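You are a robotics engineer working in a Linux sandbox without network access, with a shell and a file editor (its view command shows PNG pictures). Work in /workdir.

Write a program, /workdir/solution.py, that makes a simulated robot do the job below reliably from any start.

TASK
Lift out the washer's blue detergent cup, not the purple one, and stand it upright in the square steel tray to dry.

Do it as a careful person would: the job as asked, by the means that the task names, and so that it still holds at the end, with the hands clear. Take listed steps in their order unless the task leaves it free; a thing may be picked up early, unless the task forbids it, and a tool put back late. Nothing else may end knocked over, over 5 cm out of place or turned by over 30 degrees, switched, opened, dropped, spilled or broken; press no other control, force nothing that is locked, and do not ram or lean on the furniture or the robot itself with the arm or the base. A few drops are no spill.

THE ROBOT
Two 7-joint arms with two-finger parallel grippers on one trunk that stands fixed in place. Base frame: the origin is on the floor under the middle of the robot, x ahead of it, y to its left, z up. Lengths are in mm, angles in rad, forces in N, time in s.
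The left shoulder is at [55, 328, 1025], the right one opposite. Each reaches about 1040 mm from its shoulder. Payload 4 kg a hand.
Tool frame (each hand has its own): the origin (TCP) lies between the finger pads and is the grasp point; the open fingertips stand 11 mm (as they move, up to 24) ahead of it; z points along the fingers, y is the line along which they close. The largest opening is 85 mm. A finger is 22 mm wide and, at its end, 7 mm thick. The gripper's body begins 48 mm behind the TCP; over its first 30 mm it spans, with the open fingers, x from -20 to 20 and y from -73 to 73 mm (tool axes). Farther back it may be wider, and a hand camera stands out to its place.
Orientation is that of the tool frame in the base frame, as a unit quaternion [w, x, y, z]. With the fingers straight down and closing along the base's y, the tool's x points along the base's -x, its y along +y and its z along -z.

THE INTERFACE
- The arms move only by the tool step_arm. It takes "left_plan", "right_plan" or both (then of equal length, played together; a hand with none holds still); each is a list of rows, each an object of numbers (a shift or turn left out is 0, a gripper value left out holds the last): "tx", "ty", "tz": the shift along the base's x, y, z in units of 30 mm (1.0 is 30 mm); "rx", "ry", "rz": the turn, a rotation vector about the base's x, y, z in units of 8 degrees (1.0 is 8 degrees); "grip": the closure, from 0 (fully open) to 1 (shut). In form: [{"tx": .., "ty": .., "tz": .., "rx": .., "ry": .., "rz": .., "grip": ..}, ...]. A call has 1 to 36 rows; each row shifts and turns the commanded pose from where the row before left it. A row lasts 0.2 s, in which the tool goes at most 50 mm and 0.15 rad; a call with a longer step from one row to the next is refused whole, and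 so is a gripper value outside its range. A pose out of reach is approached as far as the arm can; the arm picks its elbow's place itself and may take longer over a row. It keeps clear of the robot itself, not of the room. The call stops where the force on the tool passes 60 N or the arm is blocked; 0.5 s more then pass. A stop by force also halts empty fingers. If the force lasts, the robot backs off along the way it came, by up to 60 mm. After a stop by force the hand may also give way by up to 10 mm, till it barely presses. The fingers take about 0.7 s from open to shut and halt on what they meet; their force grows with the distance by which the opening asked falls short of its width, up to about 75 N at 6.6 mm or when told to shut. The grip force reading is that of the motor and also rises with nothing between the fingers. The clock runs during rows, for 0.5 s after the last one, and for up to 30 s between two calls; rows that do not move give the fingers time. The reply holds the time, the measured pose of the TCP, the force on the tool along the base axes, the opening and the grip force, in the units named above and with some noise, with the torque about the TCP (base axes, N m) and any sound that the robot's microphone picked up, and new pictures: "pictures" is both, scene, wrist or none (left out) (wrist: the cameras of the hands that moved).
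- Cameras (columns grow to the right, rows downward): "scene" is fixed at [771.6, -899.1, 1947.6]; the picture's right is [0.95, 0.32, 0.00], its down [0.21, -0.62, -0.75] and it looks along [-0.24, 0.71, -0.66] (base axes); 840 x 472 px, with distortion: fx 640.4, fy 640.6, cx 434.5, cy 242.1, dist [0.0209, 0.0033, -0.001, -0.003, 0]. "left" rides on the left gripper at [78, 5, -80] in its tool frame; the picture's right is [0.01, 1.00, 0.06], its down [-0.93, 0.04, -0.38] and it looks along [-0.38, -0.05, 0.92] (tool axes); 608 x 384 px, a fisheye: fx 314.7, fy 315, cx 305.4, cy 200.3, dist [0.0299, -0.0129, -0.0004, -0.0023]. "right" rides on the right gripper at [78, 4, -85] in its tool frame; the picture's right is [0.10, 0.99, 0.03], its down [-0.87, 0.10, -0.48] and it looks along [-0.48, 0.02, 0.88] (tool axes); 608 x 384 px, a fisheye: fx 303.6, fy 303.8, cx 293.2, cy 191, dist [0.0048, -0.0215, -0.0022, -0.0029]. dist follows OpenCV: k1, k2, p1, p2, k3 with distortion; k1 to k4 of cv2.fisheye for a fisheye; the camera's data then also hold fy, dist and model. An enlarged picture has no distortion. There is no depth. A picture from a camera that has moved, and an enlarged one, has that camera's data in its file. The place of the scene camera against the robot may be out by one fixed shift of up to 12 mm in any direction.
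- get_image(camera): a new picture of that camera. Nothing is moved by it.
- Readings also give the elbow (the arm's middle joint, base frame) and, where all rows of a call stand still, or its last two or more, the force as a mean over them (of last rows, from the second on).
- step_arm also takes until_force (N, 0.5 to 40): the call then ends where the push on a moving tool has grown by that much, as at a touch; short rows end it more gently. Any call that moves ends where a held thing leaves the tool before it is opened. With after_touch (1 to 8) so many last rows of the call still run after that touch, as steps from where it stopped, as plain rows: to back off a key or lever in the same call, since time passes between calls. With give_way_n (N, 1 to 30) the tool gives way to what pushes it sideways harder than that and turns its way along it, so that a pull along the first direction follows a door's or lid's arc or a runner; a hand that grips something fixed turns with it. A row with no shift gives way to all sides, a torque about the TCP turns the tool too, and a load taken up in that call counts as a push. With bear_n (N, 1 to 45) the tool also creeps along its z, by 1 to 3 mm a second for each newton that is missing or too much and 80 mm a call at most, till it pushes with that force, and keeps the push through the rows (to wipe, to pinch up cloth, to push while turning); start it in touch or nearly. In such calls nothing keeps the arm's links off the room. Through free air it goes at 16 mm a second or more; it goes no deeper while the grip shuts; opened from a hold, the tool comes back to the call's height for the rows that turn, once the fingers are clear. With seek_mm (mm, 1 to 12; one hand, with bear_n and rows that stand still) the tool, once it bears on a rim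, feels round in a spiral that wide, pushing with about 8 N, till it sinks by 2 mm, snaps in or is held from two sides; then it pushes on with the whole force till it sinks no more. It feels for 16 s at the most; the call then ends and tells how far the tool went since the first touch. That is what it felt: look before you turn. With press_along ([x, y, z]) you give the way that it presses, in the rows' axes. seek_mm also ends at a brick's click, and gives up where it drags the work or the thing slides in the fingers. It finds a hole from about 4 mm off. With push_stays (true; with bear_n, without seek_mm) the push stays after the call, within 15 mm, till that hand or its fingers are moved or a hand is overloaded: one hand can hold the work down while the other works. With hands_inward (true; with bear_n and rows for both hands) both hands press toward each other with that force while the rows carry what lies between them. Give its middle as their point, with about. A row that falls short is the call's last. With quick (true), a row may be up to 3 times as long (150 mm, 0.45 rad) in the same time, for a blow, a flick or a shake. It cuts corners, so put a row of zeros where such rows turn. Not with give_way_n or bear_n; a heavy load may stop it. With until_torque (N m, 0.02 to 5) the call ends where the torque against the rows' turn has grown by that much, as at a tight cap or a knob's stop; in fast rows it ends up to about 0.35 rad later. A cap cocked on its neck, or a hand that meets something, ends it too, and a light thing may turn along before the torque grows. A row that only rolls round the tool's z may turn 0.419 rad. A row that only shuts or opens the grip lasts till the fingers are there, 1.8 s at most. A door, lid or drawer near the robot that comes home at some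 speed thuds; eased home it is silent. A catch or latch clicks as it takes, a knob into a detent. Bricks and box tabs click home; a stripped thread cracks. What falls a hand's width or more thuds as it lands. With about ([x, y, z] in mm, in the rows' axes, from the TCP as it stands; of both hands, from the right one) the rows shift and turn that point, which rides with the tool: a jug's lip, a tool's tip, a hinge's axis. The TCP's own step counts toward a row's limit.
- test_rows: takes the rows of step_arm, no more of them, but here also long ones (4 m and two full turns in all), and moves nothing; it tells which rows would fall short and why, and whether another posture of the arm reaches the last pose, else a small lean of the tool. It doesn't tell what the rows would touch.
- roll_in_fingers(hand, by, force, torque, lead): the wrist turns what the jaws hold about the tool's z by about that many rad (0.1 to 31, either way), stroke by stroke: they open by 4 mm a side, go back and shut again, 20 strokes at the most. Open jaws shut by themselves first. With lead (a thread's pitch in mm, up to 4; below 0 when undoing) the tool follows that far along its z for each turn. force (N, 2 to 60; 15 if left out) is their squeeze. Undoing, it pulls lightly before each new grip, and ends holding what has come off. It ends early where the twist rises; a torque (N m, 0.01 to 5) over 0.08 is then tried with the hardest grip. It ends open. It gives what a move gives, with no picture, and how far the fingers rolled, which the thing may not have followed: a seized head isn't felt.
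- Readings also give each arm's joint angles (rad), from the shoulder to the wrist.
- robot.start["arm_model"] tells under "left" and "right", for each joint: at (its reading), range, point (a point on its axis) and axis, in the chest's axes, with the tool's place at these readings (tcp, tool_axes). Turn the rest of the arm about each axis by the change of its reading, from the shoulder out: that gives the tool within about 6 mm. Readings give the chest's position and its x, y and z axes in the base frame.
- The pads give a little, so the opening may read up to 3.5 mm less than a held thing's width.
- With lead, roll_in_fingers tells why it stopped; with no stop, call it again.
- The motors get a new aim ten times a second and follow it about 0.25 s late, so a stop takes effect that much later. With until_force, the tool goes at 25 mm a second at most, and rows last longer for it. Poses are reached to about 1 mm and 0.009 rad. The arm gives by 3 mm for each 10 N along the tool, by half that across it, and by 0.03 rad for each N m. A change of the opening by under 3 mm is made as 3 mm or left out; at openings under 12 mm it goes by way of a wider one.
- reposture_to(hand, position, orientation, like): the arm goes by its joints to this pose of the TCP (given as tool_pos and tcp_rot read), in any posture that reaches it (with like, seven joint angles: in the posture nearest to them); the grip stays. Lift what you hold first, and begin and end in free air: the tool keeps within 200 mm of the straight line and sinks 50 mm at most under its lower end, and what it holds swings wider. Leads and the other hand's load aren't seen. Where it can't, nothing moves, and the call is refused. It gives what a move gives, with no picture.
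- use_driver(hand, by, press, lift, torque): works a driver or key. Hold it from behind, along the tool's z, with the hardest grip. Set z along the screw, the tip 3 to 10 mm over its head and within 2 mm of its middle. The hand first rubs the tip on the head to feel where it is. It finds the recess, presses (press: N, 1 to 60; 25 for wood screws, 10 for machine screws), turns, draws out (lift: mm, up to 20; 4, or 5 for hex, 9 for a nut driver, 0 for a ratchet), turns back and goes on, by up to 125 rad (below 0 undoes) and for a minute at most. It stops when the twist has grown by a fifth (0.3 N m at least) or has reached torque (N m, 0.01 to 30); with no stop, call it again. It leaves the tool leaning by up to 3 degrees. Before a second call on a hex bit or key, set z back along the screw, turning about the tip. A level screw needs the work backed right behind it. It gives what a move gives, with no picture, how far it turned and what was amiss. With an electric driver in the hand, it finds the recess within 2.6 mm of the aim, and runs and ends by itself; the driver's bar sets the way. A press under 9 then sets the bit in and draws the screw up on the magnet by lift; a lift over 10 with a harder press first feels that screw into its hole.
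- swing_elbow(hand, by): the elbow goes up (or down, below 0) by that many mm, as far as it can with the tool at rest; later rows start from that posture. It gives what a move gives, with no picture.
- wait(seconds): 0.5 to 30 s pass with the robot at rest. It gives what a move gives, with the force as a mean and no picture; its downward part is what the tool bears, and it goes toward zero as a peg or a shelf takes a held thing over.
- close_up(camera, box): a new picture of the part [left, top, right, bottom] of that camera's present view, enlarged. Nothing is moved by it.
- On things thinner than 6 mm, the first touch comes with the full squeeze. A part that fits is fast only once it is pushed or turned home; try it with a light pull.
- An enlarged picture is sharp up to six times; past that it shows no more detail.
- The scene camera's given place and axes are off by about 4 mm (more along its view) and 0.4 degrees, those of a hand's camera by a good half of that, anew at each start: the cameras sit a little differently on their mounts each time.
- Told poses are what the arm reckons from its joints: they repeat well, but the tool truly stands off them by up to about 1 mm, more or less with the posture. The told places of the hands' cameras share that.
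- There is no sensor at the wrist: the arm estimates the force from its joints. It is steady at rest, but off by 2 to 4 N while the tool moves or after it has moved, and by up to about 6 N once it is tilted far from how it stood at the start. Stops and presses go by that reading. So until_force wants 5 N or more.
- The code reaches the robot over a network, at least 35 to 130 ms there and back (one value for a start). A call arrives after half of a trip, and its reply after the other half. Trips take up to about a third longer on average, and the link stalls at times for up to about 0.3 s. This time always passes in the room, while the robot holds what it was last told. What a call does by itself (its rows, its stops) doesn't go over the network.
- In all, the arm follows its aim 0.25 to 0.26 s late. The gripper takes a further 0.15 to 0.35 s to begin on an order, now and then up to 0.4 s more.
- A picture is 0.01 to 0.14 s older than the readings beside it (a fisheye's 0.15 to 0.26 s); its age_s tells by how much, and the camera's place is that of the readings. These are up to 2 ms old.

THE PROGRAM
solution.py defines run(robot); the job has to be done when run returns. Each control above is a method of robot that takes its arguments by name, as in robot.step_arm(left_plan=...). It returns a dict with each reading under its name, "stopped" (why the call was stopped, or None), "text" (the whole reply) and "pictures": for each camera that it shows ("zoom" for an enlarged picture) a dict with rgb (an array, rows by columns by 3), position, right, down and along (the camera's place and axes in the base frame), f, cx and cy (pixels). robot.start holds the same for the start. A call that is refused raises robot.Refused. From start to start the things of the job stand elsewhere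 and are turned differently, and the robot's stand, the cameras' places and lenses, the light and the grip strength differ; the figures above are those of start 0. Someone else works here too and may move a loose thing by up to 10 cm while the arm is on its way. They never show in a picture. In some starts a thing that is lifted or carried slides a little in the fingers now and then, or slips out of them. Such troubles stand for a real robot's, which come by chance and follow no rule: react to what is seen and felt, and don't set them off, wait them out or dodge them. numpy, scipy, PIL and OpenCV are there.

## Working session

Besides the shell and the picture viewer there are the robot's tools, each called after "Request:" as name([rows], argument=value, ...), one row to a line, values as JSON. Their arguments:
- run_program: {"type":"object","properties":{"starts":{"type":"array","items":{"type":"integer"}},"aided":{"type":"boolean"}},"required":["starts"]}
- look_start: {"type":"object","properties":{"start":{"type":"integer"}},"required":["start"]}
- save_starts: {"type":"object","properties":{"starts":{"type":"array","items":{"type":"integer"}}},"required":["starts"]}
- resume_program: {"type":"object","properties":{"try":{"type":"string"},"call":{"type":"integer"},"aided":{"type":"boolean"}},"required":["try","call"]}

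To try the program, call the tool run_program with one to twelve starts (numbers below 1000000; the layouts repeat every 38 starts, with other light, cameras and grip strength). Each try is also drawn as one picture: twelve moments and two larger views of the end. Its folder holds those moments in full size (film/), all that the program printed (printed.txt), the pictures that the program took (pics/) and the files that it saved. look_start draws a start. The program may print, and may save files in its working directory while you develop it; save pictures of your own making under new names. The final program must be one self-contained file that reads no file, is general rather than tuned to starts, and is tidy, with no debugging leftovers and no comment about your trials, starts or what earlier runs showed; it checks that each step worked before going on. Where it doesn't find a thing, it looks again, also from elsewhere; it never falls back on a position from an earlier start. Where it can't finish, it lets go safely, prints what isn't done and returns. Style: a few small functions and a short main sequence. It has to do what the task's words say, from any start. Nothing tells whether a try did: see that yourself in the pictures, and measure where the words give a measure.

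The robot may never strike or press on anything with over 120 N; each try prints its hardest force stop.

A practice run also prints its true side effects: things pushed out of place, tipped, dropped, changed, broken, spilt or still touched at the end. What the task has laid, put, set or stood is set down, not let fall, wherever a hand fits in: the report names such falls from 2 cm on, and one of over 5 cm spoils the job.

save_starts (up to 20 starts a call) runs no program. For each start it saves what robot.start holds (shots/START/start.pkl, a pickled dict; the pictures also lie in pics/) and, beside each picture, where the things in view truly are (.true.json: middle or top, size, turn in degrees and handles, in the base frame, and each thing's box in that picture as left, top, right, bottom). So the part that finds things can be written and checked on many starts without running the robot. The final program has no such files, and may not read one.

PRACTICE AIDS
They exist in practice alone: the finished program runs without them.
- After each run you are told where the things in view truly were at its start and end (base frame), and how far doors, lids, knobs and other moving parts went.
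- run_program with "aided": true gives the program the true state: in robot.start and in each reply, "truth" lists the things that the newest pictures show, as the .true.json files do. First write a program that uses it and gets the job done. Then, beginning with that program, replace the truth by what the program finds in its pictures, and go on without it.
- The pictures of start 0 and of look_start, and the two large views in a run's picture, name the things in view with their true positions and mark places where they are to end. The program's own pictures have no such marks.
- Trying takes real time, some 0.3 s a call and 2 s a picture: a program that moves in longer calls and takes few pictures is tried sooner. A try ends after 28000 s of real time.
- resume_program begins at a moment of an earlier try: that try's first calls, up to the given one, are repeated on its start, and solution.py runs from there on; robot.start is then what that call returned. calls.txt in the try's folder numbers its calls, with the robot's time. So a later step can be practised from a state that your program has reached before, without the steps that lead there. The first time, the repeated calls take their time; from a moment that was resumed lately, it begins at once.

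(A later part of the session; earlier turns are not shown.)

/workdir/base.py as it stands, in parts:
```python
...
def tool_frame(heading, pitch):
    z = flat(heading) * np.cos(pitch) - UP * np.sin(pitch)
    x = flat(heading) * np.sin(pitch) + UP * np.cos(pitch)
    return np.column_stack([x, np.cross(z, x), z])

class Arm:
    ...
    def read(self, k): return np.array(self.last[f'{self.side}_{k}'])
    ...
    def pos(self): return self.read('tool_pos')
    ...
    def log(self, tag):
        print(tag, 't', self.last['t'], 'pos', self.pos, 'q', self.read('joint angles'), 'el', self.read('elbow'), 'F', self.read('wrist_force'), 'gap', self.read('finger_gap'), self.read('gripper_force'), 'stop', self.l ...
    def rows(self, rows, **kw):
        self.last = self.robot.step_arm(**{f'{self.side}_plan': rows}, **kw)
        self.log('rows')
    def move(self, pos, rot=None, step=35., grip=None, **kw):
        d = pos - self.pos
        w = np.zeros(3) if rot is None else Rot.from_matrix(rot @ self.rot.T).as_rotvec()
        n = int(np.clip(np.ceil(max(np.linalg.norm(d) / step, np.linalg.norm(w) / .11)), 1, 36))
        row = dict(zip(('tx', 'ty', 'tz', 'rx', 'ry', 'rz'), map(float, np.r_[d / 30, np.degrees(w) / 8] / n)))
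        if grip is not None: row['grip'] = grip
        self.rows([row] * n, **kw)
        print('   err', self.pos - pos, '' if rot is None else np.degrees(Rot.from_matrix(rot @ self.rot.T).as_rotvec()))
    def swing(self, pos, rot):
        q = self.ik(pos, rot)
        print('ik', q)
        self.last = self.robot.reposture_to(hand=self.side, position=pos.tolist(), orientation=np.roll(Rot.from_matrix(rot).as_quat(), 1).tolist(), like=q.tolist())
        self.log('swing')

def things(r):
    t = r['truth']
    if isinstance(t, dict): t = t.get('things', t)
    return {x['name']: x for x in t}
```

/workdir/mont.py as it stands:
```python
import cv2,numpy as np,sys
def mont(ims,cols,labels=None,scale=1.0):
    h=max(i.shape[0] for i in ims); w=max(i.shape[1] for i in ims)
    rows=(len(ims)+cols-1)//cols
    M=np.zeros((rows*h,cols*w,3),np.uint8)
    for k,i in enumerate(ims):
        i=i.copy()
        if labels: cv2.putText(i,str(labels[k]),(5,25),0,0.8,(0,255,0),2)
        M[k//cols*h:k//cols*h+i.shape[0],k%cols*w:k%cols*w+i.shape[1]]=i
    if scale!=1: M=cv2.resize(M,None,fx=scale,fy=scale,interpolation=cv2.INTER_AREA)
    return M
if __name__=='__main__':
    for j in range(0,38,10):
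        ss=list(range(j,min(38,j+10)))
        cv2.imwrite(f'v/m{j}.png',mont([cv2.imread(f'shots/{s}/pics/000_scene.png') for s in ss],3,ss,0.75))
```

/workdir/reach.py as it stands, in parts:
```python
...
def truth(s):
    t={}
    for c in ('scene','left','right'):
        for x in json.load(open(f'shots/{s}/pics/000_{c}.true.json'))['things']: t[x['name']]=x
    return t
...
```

View /workdir/v/a.png

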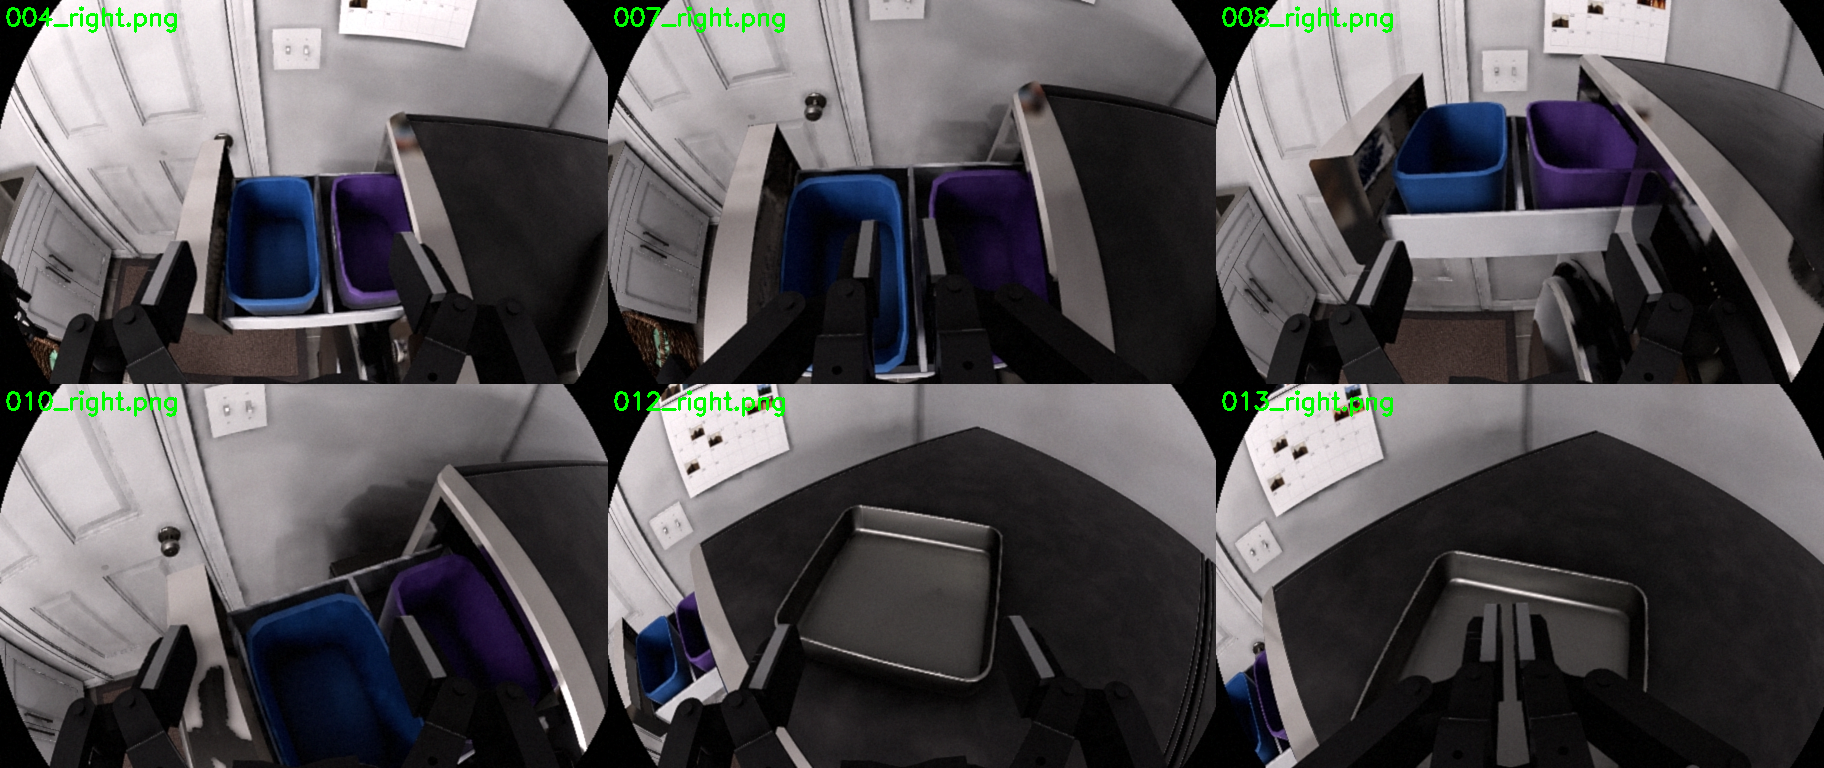

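View /workdir/v/b.png

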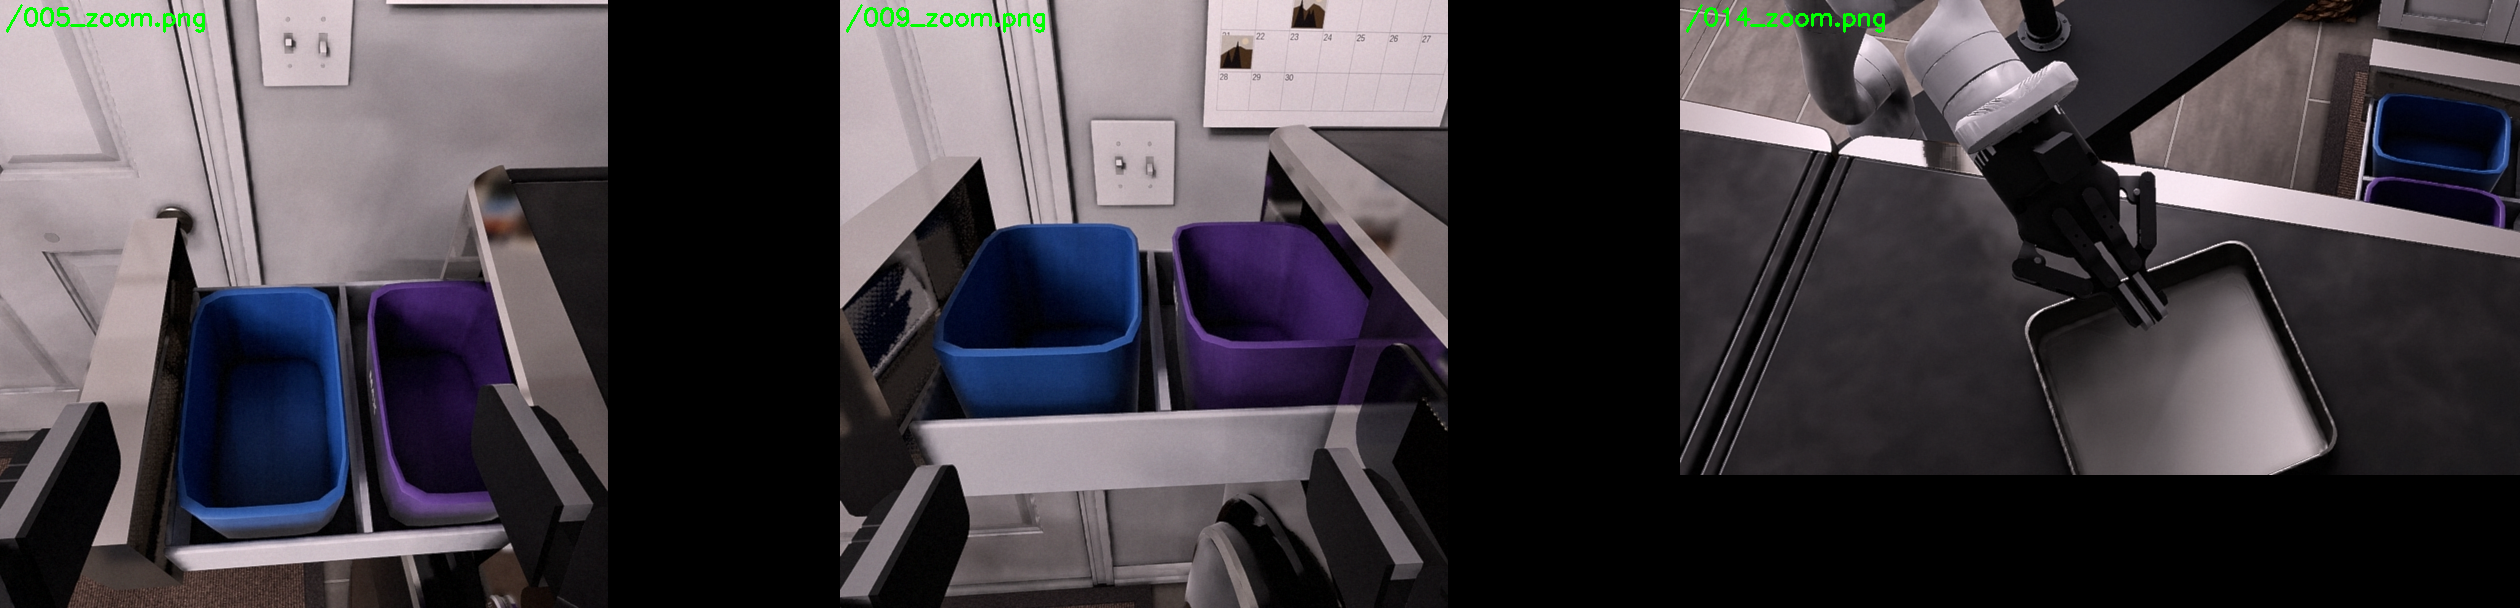

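```bash
cd /workdir; cat > vis.py <<'E'
import json,cv2,numpy as np
from mont import mont
UP=np.array([0,0,1.])
def flat(a): return np.array([np.cos(a),np.sin(a),0.])
def load(f):
    p=json.load(open(f+'.json')); p={k:(np.array(v) if isinstance(v,list) else v) for k,v in p.items()}
    p['rgb']=cv2.imread(f+'.png')[...,::-1].copy(); return p
def project(pic,P):
    d=np.asarray(P,float)-pic['position']
    x,y,z=d@pic['right'],d@pic['down'],d@pic['along']
    k=pic.get('dist',np.zeros(5))
    if pic.get('model')=='fisheye':
        r=np.hypot(x,y)+1e-9;t=np.arctan2(r,z)
        s=t*(1+k[0]*t**2+k[1]*t**4+k[2]*t**6+k[3]*t**8)/r
        x,y=x*s,y*s
    else:
        x,y=x/z,y/z;r=x*x+y*y;s=1+k[0]*r+k[1]*r*r+k[4]*r**3
        x,y=x*s+2*k[2]*x*y+k[3]*(r+2*x*x),y*s+k[2]*(r+2*y*y)+2*k[3]*x*y
    return np.stack([pic['cx']+pic['f']*x,pic['cy']+pic.get('fy',pic['f'])*y],-1)
def rect(pic,O,a,b,ra,rb,res=4,gam=.6,grid=10):
    A,B=np.meshgrid(np.arange(ra[0],ra[1],1/res),np.arange(rb[0],rb[1],1/res))
    uv=project(pic,O+A[...,None]*a+B[...,None]*b).astype(np.float32)
    im=cv2.remap(pic['rgb'][...,::-1].copy(),uv,None,cv2.INTER_CUBIC)
    im=(255*(im/255.)**gam).astype(np.uint8)
    if grid:
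      for i in range(ra[0],ra[1],grid):
        for j in range(rb[0],rb[1],grid):
            cv2.circle(im,(int((i-ra[0])*res),int((j-rb[0])*res)),2 if i==0 or j==0 else 1,(0,255,255),-1)
    return im
E
python3 -c "
from vis import *
C=np.array([721,31,1272.]);y=np.radians(-142);u,n=flat(y),flat(y+np.pi/2)
d='runs/003_start3/pics/'
ims=[rect(load(d+f),C,n,u,(-100,180),(-100,100),3) for f in ('005_zoom','009_zoom','007_right')]
ims.append(rect(load(d+'009_zoom'),C+90*u,n,-UP,(-100,180),(-100,100),3))
cv2.imwrite('v/a.png',mont(ims,2))
"
```

```text
(no output)
```

View /workdir/v/a.png

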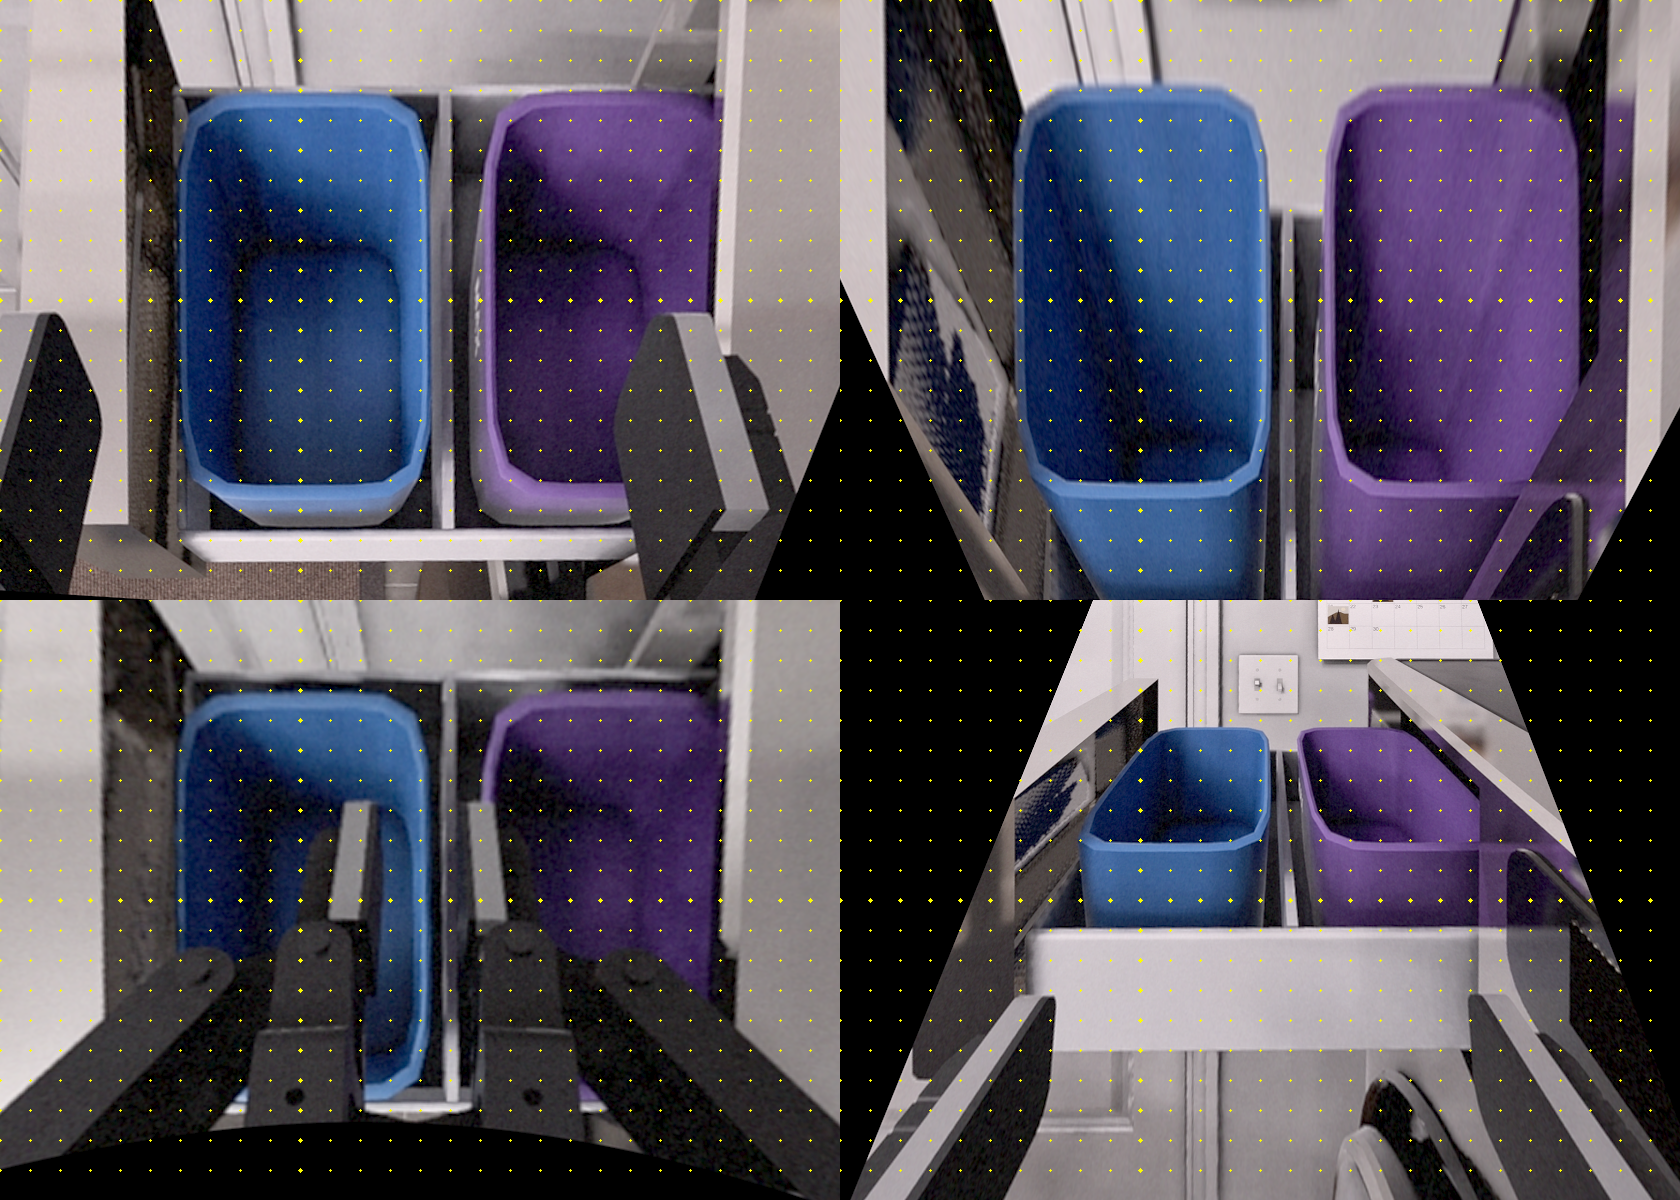

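```bash
cd /workdir; cat base.py > solution.py; cat >> solution.py <<'E'

def zoom(robot, a, half=90):
    p = robot.start['pictures']['scene']; v = a.pos - 20 * UP - p['position']
    x, y = p['cx'] + p['f'] * (v @ p['right']) / (v @ p['along']), p['cy'] + p['f'] * (v @ p['down']) / (v @ p['along'])
    r = robot.close_up(camera='scene', box=[int(x - half), int(y - half), int(x + half), int(y + half)])
    print(things(r).get('detergent cup'))

def run(robot):
    T = things(robot.start)
    c = T['detergent cup']; C = np.r_[c['centre'][:2], c['foot_top_z'][1]]; yaw = np.radians(c['yaw'])
    tr = T['steel tray']; TR = np.r_[tr['centre'][:2], tr['foot_top_z'][1]]
    u, n = flat(yaw), flat(yaw + np.pi / 2)
    a = Arm(robot, 'right')
    a.log = lambda t: None
    import builtins
    d = (a.pos - a.shoulder) * [1, 1, 0]
    a.move(a.shoulder + d / np.linalg.norm(d) * 190 + UP * 360)
    a.swing(C + 90 * u + 20 * n + 130 * UP, tool_frame(yaw + np.pi, np.radians(25)))
    for th, uu in [(30, 45), (30, 25), (30, 5), (15, 45), (15, 25), (15, 5), (20, 50), (20, 5), (20, 25)]:
        a.move(C + uu * u + 40 * n + 30 * UP, tool_frame(yaw + np.pi, np.radians(th)), grip=1 - 14 / 85)
        a.move(a.pos - 45 * UP, step=2, until_force=5)
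        print('PROBE', th, uu, (a.pos - C) @ np.c_[u, n, UP], a.read('wrist_force'), a.read('wrist_torque') @ np.c_[u, n, UP], a.read('finger_gap'), a.last['stopped'])
        z = a.pos[2]
        a.move(a.pos + 30 * UP)
    a.move(np.r_[a.pos[:2], z + 3])
    a.rows([{'grip': 1}] * 3, pictures='wrist')
    print(a.last['text'])
    zoom(robot, a)
    a.move(a.pos + 180 * UP, step=15, pictures='wrist'); Arm.log(a, 'lift')
    zoom(robot, a)
    h = np.arctan2(*(TR - a.shoulder)[1::-1])
    P = TR - 25 * flat(h) + 40 * flat(h - np.pi / 2)
    a.move(np.r_[P[:2], a.pos[2]], tool_frame(h, np.radians(20)), step=20, pictures='both'); Arm.log(a, 'over')
    zoom(robot, a, 120)
    a.move(a.pos - 50 * UP, step=15); Arm.log(a, 'low')
    a.move(a.pos - 40 * UP, step=2, until_force=5, pictures='wrist'); Arm.log(a, 'down')
    zoom(robot, a, 120)
    a.rows([{'grip': .7}] * 3, pictures='wrist')
    a.move(a.pos + 60 * UP - 30 * flat(h))
    a.move(a.pos - 100 * flat(h), grip=0., pictures='both')
E
sed -i "s/^        print('   err'.*$//" solution.py
```

```text
(no output)
```

Request:
run_program(starts=[8], aided=true)

```text
start 8: the program ran to its end; ended at 83 s after 42 calls; force stops 0; side effects: odds tin was pushed out of place; picture: runs/004_start8/film.png
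truly, at the start (base frame, mm): detergent cup middle [734.0, 184.0, 1244.0], turned -134.0 degrees; steel tray middle [789.0, -277.0, 1342.0], turned -20.0 degrees; washer program dial middle [500.0, -212.0, 1260.0], turned to 0.0 degrees (shut 0.0, open 280.0); dryer water drawer middle [379.0, -433.0, 1244.0], slid to 0.0 (shut 0.0, open 215.0); washer start button middle [598.0, -117.0, 1231.0], slid to -0.0 (shut 0.0, open 2.0); washer signal button middle [637.0, -75.0, 1231.0], slid to -0.0 (shut 0.0, open 2.0); washer dispenser drawer middle [712.0, 205.0, 1244.0], slid to 199.0 (shut 0.0, open 215.0); washer spin speed button middle [667.0, -44.0, 1231.0], slid to -0.0 (shut 0.0, open 2.0); dryer door middle [179.0, -555.0, 895.0], turned to 0.0 degrees (shut 0.0, open 105.0); washer temperature button middle [697.0, -13.0, 1231.0], slid to -0.0 (shut 0.0, open 2.0); washer door middle [661.0, -59.0, 895.0], turned to 0.0 degrees (shut 0.0, open 105.0); dryer start button middle [121.0, -618.0, 1231.0], slid to -0.0 (shut 0.0, open 2.0)
truly, at the end (base frame, mm): detergent cup middle [775.0, -273.0, 1352.0], turned -170.0 degrees; steel tray middle [812.0, -414.0, 1342.0], turned 7.0 degrees; washer program dial middle [500.0, -212.0, 1260.0], turned to 0.0 degrees (shut 0.0, open 280.0); washer start button middle [598.0, -117.0, 1231.0], slid to -0.0 (shut 0.0, open 2.0); washer signal button middle [637.0, -75.0, 1231.0], slid to -0.0 (shut 0.0, open 2.0); dryer water drawer middle [379.0, -433.0, 1244.0], slid to 0.0 (shut 0.0, open 215.0); washer spin speed button middle [667.0, -44.0, 1231.0], slid to -0.0 (shut 0.0, open 2.0); washer dispenser drawer middle [712.0, 205.0, 1244.0], slid to 199.0 (shut 0.0, open 215.0); washer temperature button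 middle [697.0, -13.0, 1231.0], slid to -0.0 (shut 0.0, open 2.0); washer power button middle [730.0, 20.0, 1231.0], slid to -0.0 (shut 0.0, open 2.0)
truly, parts that move: washer program dial turns from 0 (shut) to 280 (open) degrees: 0 at the start, 0 to 0 on the way, 0 at the end; dryer water drawer slides from 0 (shut) to 215 (open) mm: 0 at the start, 0 to 0 on the way, 0 at the end; washer start button slides from 0 (shut) to 2 (open) mm: -0 at the start, -0 to -0 on the way, -0 at the end; washer signal button slides from 0 (shut) to 2 (open) mm: -0 at the start, -0 to -0 on the way, -0 at the end; washer dispenser drawer slides from 0 (shut) to 215 (open) mm: 199 at the start, 199 to 199 on the way, 199 at the end; washer spin speed button slides from 0 (shut) to 2 (open) mm: -0 at the start, -0 to -0 on the way, -0 at the end; dryer door turns from 0 (shut) to 105 (open) degrees: 0 at the start, 0 to 0 on the way, 0 at the end; washer temperature button slides from 0 (shut) to 2 (open) mm: -0 at the start, -0 to -0 on the way, -0 at the end
's line, as far along as the tool got
PROBE 20 25 [25.38 40.08  4.6 ] [-1.1  1.2  1.5] [-0.   -0.03 -0.14] 14.5 stopped in row 17 (right hand): the force on the tool changed by as much as was asked; the commanded pose now lies on the row's line, as far along as the tool got
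t: 67.8
left_tool_pos: [373.7, 335.4, 1129.0]
left_tcp_rot: [0.001, 0.001, 1.0, 0.002]
left_wrist_force: [-1.8, 0.9, -0.5]
left_mean force: [-1.77, 0.88, -0.45]
left_wrist_torque: [-0.06, -0.29, -0.05]
left_finger_gap: 85.1
left_gripper_force: 0.1
left_joint angles: [1.906, -0.579, 1.161, 1.621, 0.539, 1.747, 2.435]
left_elbow: [142.9, 539.9, 1379.8]
right_tool_pos: [745.5, 137.8, 1284.1]
right_tcp_rot: [-0.224, 0.755, 0.319, 0.528]
right_wrist_force: [0.0, -0.9, 2.1]
right_mean force: [0.0, -0.84, 2.0]
right_wrist_torque: [-0.09, 0.21, 0.17]
right_finger_gap: 5.3
right_gripper_force: 17.3
right_joint angles: [0.419, 0.599, -0.155, 0.927, -0.468, 0.473, 0.593]
right_elbow: [278.1, -239.1, 1373.0]
right joints allow a turn about the tool's z of: [4.014, -3.316]
chest position: [0.1, 0.1, 1024.9]
chest axes: [[1.0, 0.0, 0.0], [0.0, 1.0, 0.0], [0.0, 0.0, 1.0]]
{'name': 'detergent cup', 'centre': [727.0, 180.0, 1244.0], 'size': [134.0, 84.0, 66.0], 'yaw': -128.0, 'tilt': 0, 'foot_top_z': [1211.0, 1277.0]}
lift t 70.7 pos [ 745.4  137.1 1411.8] q [ 0.49  0.81  0.03  0.06 -0.36  1.08  0.27] el [ 333.  -190.9 1313. ] F [-0.2  0.4  0.9] gap 5.3 17.0 stop None
{'name': 'detergent cup', 'centre': [728.0, 179.0, 1370.0], 'size': [134.0, 84.0, 66.0], 'yaw': -128.0, 'tilt': 2, 'foot_top_z': [1335.0, 1405.0]}
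over t 76.0 pos [ 765.7 -318.  1411.8] q [ 0.11  0.27  0.2   1.02 -0.28  0.65  0.24] el [ 173.9 -323.  1430.1] F [-2.3 -0.2  1.4] gap 5.3 17.9 stop None
{'name': 'detergent cup', 'centre': [781.0, -276.0, 1370.0], 'size': [134.0, 84.0, 66.0], 'yaw': -170.0, 'tilt': 2, 'foot_top_z': [1335.0, 1405.0]}
low t 77.5 pos [ 761.1 -318.1 1392.1] q [ 0.09  0.23  0.17  1.18 -0.32  0.5   0.29] el [ 158. -326. 1434.] F [ 4.3 -0.1 28.4] gap 5.5 17.6 stop None
down t 78.9 pos [ 760.9 -318.5 1391.3] q [ 0.09  0.23  0.17  1.18 -0.32  0.49  0.28] el [ 156.  -327.  1434.1] F [-1.  -0.9  2.5] gap 5.3 17.6 stop stopped in row 4 (right hand): the force on the tool changed by as much as was asked; the commanded pose now lies on the row's line, as far along as the tool got
{'name': 'detergent cup', 'centre': [775.0, -275.0, 1352.0], 'size': [134.0, 84.0, 66.0], 'yaw': -170.0, 'tilt': 0, 'foot_top_z': [1319.0, 1386.0]}
```

```bash
cd /workdir; grep PROBE runs/004_start8/printed.txt | cut -c1-110; python3 -c "
import cv2,glob
from mont import mont
fs=sorted(glob.glob('runs/004_start8/pics/*.png'))[3:]
cv2.imwrite('v/a.png',mont([cv2.imread(f) for f in fs],3,[f[-13:] for f in fs],.75))
"
```

```text
PROBE 30 45 [46.52 39.92  4.2 ] [-0.7  0.4  1.8] [-0.02 -0.24  0.02] 14.5 stopped in row 18 (right hand): the 
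PROBE 30 25 [26.37 39.78  0.9 ] [-0.6 -0.2  1.9] [-0.01 -0.15 -0.16] 14.5 stopped in row 19 (right hand): the 
PROBE 30 5 [ 6.43 39.99 -0.3 ] [0.  0.  1.6] [ 0.08 -0.04  0.02] 14.5 stopped in row 20 (right hand): the forc
PROBE 15 45 [45.17 39.17  9.  ] [0.3 0.2 3.3] [ 0.   -0.28  0.24] 14.5 stopped in row 14 (right hand): the for
PROBE 15 25 [25.8  39.51  7.4 ] [-0.3  0.2  2.1] [-0.   -0.24  0.09] 14.5 stopped in row 16 (right hand): the 
PROBE 15 5 [ 4.66 40.09  5.5 ] [-0.8  0.3  1. ] [ 0.03 -0.13 -0.02] 14.5 stopped in row 16 (right hand): the f
PROBE 20 50 [49.93 40.71  7.2 ] [-0.8  0.9  2.5] [ 0.09 -0.25 -0.17] 14.5 stopped in row 15 (right hand): the 
PROBE 20 5 [ 5.35 39.37  2.2 ] [-0.2  0.   2.3] [-0.   -0.1   0.05] 14.5 stopped in row 18 (right hand): the f
PROBE 20 25 [25.38 40.08  4.6 ] [-1.1  1.2  1.5] [-0.   -0.03 -0.14] 14.5 stopped in row 17 (right hand): the 
```

View /workdir/v/a.png

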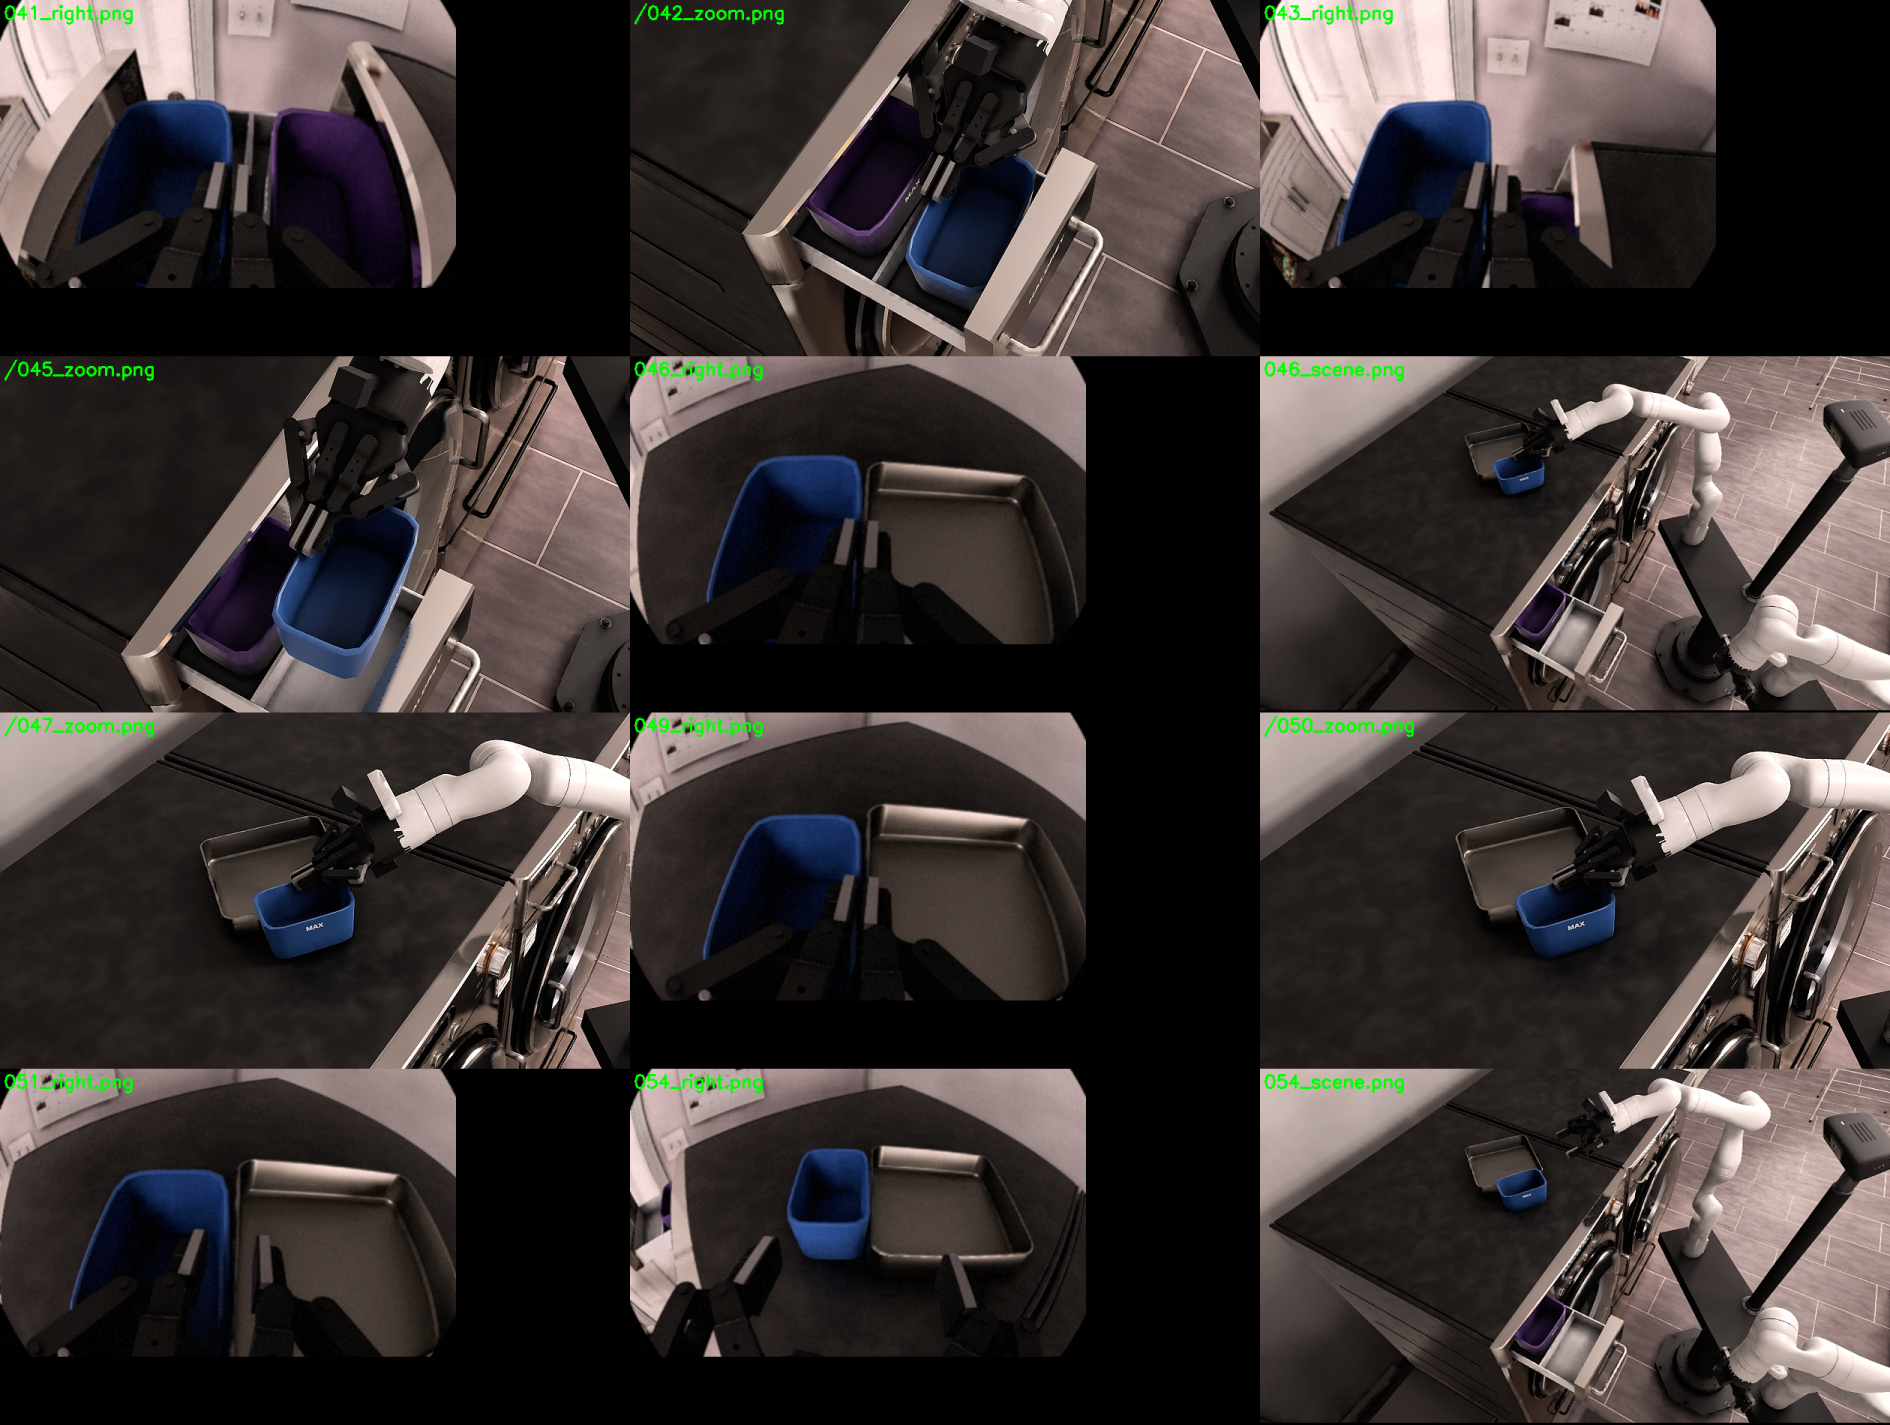

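```bash
cd /workdir; cat > reach2.py <<'E'
from reach import *
UP=np.array([0,0,1.])
def clear(S,W,face,top):
    # washer frame: x=u,y=n ; returns best centreline distance over swivel
    d=W-S;D=np.linalg.norm(d)
    if D>728: return -99,0
    e=d/D;a=(421**2-315**2+D*D)/(2*D);r=np.sqrt(421**2-a*a)
    up=UP-e*e[2];up/=np.linalg.norm(up);sd=np.cross(e,up)
    sw=np.radians(np.arange(-80,81,10))
    E=S+a*e+r*(np.cos(sw)[:,None]*up+np.sin(sw)[:,None]*sd)
    t=np.linspace(0,1,21)[:,None,None]
    P=np.concatenate([S+(E-S)*t,E+(W-E)*t])
    c=np.hypot(np.maximum(face-P[...,1],0),np.maximum(P[...,2]-top,0)).min(0)
    return c.max(),np.degrees(sw[c.argmax()]),c[8]
for s in range(38):
    t=truth(s);c=t['detergent cup'];tr=t['steel tray']
    y=np.radians(c['yaw']);u=np.array([np.cos(y),np.sin(y)]);n=np.array([-u[1],u[0]]);M=np.array([u,n])
    C=np.array(c['centre'][:2]);T=M@(np.array(tr['centre'][:2])-C);top=tr['foot_top_z'][0]
    S=np.r_[M@(np.array([60,330 if s in(23,28) else -330])-C),1025]
    face=t.get('washer dispenser drawer',{}).get('now',200)-59
    h0=np.arctan2(*(T-S[:2])[::-1]);o=f'{s:2d} '
    for th in (15,20,25,30,35):
        best=(-99,)
        for dh in range(-40,41,5):
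            h=h0+np.radians(dh);f=np.array([np.cos(h),np.sin(h)]);rt=np.array([f[1],-f[0]])
            p=np.r_[T-12*np.array([np.cos(h0),np.sin(h0)])-20*f+40*rt,top+75]
            a=np.radians(th);W=p-309.5*np.r_[f*np.cos(a),-np.sin(a)]
            r=clear(S,W,face,top)
            if r[0]>best[0]: best=r+(dh,)
        o+=f'| {th}: '+(' '.join(f'{b:4.0f}' for b in best) if best[0]>-99 else '      ---          ')
    print(o)
E
python3 reach2.py
```

```text
 0 | 15:  224  -80  224  -40| 20:  237  -80  237  -40| 25:  251  -80  251  -40| 30:  265  -50  263  -40| 35:  275  -30  270  -35
 1 | 15:  221  -50  217  -40| 20:  223  -50  214  -35| 25:  212  -40  202  -25| 30:       ---          | 35:       ---          
 2 | 15:  194  -50  194  -40| 20:  211  -70  211  -40| 25:  227  -30  225  -40| 30:  237  -30  234  -30| 35:  237  -30  232  -25
 3 | 15:  198  -80  198  -40| 20:  214  -60  212  -40| 25:  226  -40  213  -40| 30:  227  -40  207  -35| 35:  217  -40  196  -25
 4 | 15:  138  -30  134  -25| 20:  138  -30  131  -20| 25:  110  -30  104  -10| 30:       ---          | 35:       ---          
 5 | 15:  189  -80  189  -40| 20:  206  -30  205  -40| 25:  217  -30  215  -30| 30:  217  -30  214  -25| 35:       ---          
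 6 | 15:  136  -10  134  -20| 20:  142  -20  138  -20| 25:  136  -20  130  -15| 30:  103  -30   98  -10| 35:       ---          
 7 | 15:  267  -80  267  -40| 20:  277  -80  269  -40| 25:  279  -60  260  -40| 30:  265  -50  247  -30| 35:  228  -50  214  -15
 8 | 15:  184  -70  184  -40| 20:  201  -30  195  -40| 25:  208  -40  197  -35| 30:  206  -40  192  -30| 35:  191  -40  177  -20
 9 | 15:  257  -80  257  -40| 20:  267  -80  267  -40| 25:  278  -80  278  -40| 30:  288  -40  283  -40| 35:  290  -40  280  -35
10 | 15:  148  -20  145  -30| 20:  156  -30  151  -25| 25:  152  -30  145  -20| 30:       ---          | 35:       ---          
11 | 15:  236  -80  229  -40| 20:  236  -80  227  -40| 25:  236  -80  225  -40| 30:  236  -80  220  -40| 35:  236  -80  214  -40
12 | 15:  222  -60  220  -30| 20:  210  -40  205  -20| 25:       ---          | 30:       ---          | 35:       ---          
13 | 15:  170  -40  165  -35| 20:  173  -40  164  -30| 25:  163  -40  153  -20| 30:       ---          | 35:       ---          
14 | 15:  183  -40  179  -40| 20:  189  -40  181  -35| 25:  186  -40  176  -25| 30:  162  -40  153  -15| 35:       ---          
15 | 15:  191  -40  190  -40| 20:  200  -40  195  -35| 25:  198  -30  192  -25| 30:  176  -30  170  -15| 35:       ---          
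16 | 15:   93  -30   82  -20| 20:   65  -30   55  -10| 25:       ---          | 30:       ---          | 35:       ---          
17 | 15:  236  -80  236  -40| 20:  248  -80  248  -40| 25:  261  -70  252  -40| 30:  270  -50  245  -40| 35:  267  -50  237  -35
18 | 15:  218  -80  218  -40| 20:  230  -50  220  -40| 25:  227  -50  213  -35| 30:  212  -50  199  -25| 35:       ---          
19 | 15:  275  -60  275  -25| 20:  284  -80  284  -25| 25:  293  -80  293  -30| 30:  302  -80  302  -30| 35:  311  -20  310  -25
20 | 15:  175  -60  175  -40| 20:  193  -30  188  -40| 25:  201  -30  192  -35| 30:  201  -30  190  -25| 35:  188  -30  176  -20
21 | 15:  197  -10  197  -40| 20:  214  -60  213  -40| 25:  227  -40  219  -40| 30:  230  -40  217  -35| 35:  222  -40  209  -25
22 | 15:  240  -80  240  -25| 20:  252  -80  252  -25| 25:  264  -80  264  -25| 30:  276  -50  276  -25| 35:  283  -10  282  -15
23 | 15:  227  -80  227  -20| 20:  240  -80  240  -20| 25:  253  -80  253  -20| 30:  267  -50  267  -20| 35:  279  -10  279  -20
24 | 15:  261  -80  261  -25| 20:  271  -80  271  -30| 25:  279  -80  279  -20| 30:       ---          | 35:       ---          
25 | 15:  254  -80  254  -40| 20:  265  -80  251  -40| 25:  269  -80  246  -40| 30:  269  -80  239  -40| 35:  266  -60  229  -35
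26 | 15:  196  -80  196  -40| 20:  210  -40  205  -40| 25:  214  -30  208  -30| 30:  204  -30  198  -20| 35:       ---          
27 | 15:  258  -80  241  -40| 20:  260  -80  235  -40| 25:  254  -60  224  -35| 30:  231  -60  205  -25| 35:       ---          
28 | 15:  173  -70  173  -15| 20:  194  -40  194  -15| 25:  211  -10  211  -15| 30:       ---          | 35:       ---          
29 | 15:  215  -60  213  -30| 20:  212  -50  205  -25| 25:       ---          | 30:       ---          | 35:       ---          
30 | 15:  288  -80  288  -40| 20:  288  -80  288  -40| 25:  288  -80  287  -40| 30:  288  -80  285  -40| 35:  288  -80  282  -40
31 | 15:  166  -50  166  -40| 20:  185  -20  183  -35| 25:  198  -20  194  -30| 30:  201  -30  195  -25| 35:  193  -30  185  -20
32 | 15:  175  -40  170  -30| 20:  158  -40  152  -15| 25:       ---          | 30:       ---          | 35:       ---          
33 | 15:  154  -30  151  -30| 20:  155  -30  151  -20| 25:       ---          | 30:       ---          | 35:       ---          
34 | 15:  243  -80  243  -40| 20:  254  -80  247  -40| 25:  265  -80  242  -40| 30:  265  -80  235  -40| 35:  264  -50  226  -35
35 | 15:  196  -80  196  -40| 20:  213  -60  213  -40| 25:  227  -40  219  -40| 30:  231  -40  218  -35| 35:  225  -40  209  -30
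36 | 15:  214  -60  206  -40| 20:  218  -60  199  -40| 25:  210  -50  190  -30| 30:  185  -50  168  -20| 35:       ---          
37 | 15:  158  -40  153  -25| 20:  144  -40  138  -15| 25:       ---          | 30:       ---          | 35:       ---          
```

```bash
cd /workdir; sed -i "s/^        print('   err'.*$//" base.py; cat base.py > solution.py; cat >> solution.py <<'E'

def run(robot):
    T = things(robot.start)
    c = T['detergent cup']; C = np.r_[c['centre'][:2], c['foot_top_z'][1]]; yaw = np.radians(c['yaw'])
    u, n = flat(yaw), flat(yaw + np.pi / 2)
    M = np.c_[u, n, UP]
    a = Arm(robot, 'right')
    a.log = lambda t: None
    def st(tag):
        x = things(robot.get_image(camera='right'))['detergent cup']
        print(tag, 'tcp', (a.pos - C) @ M, 'cup', (np.array(x['centre']) - c['centre']) @ M, x['yaw'] - c['yaw'], x['tilt'], 'gap', a.read('finger_gap'), a.read('gripper_force'), 'F', a.read('wrist_force'))
    d = (a.pos - a.shoulder) * [1, 1, 0]
    a.move(a.shoulder + d / np.linalg.norm(d) * 190 + UP * 360)
    a.swing(C + 90 * u + 20 * n + 130 * UP, tool_frame(yaw + np.pi, np.radians(25)))
    a.rows([{'grip': 1}] * 3); st('empty')
    for th, uu in [(30, 25), (30, 5), (20, 25), (20, 15), (20, 5), (14, 15)]:
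        print('---', th, uu)
        a.move(C + uu * u + 40 * n + 30 * UP, tool_frame(yaw + np.pi, np.radians(th)), grip=1 - 14 / 85)
        a.move(a.pos - 45 * UP, step=2, until_force=5); st('touch')
        a.move(a.pos + 2 * UP)
        a.rows([{'grip': 1}] * 3); st('grip')
        a.move(a.pos + 20 * UP, step=5); st('up')
        a.move(a.pos - 25 * UP, step=2, until_force=5); st('down')
        a.rows([{'grip': 1 - 14 / 85}] * 3)
        a.move(a.pos + 30 * UP); st('off')
E
```

```text
(no output)
```

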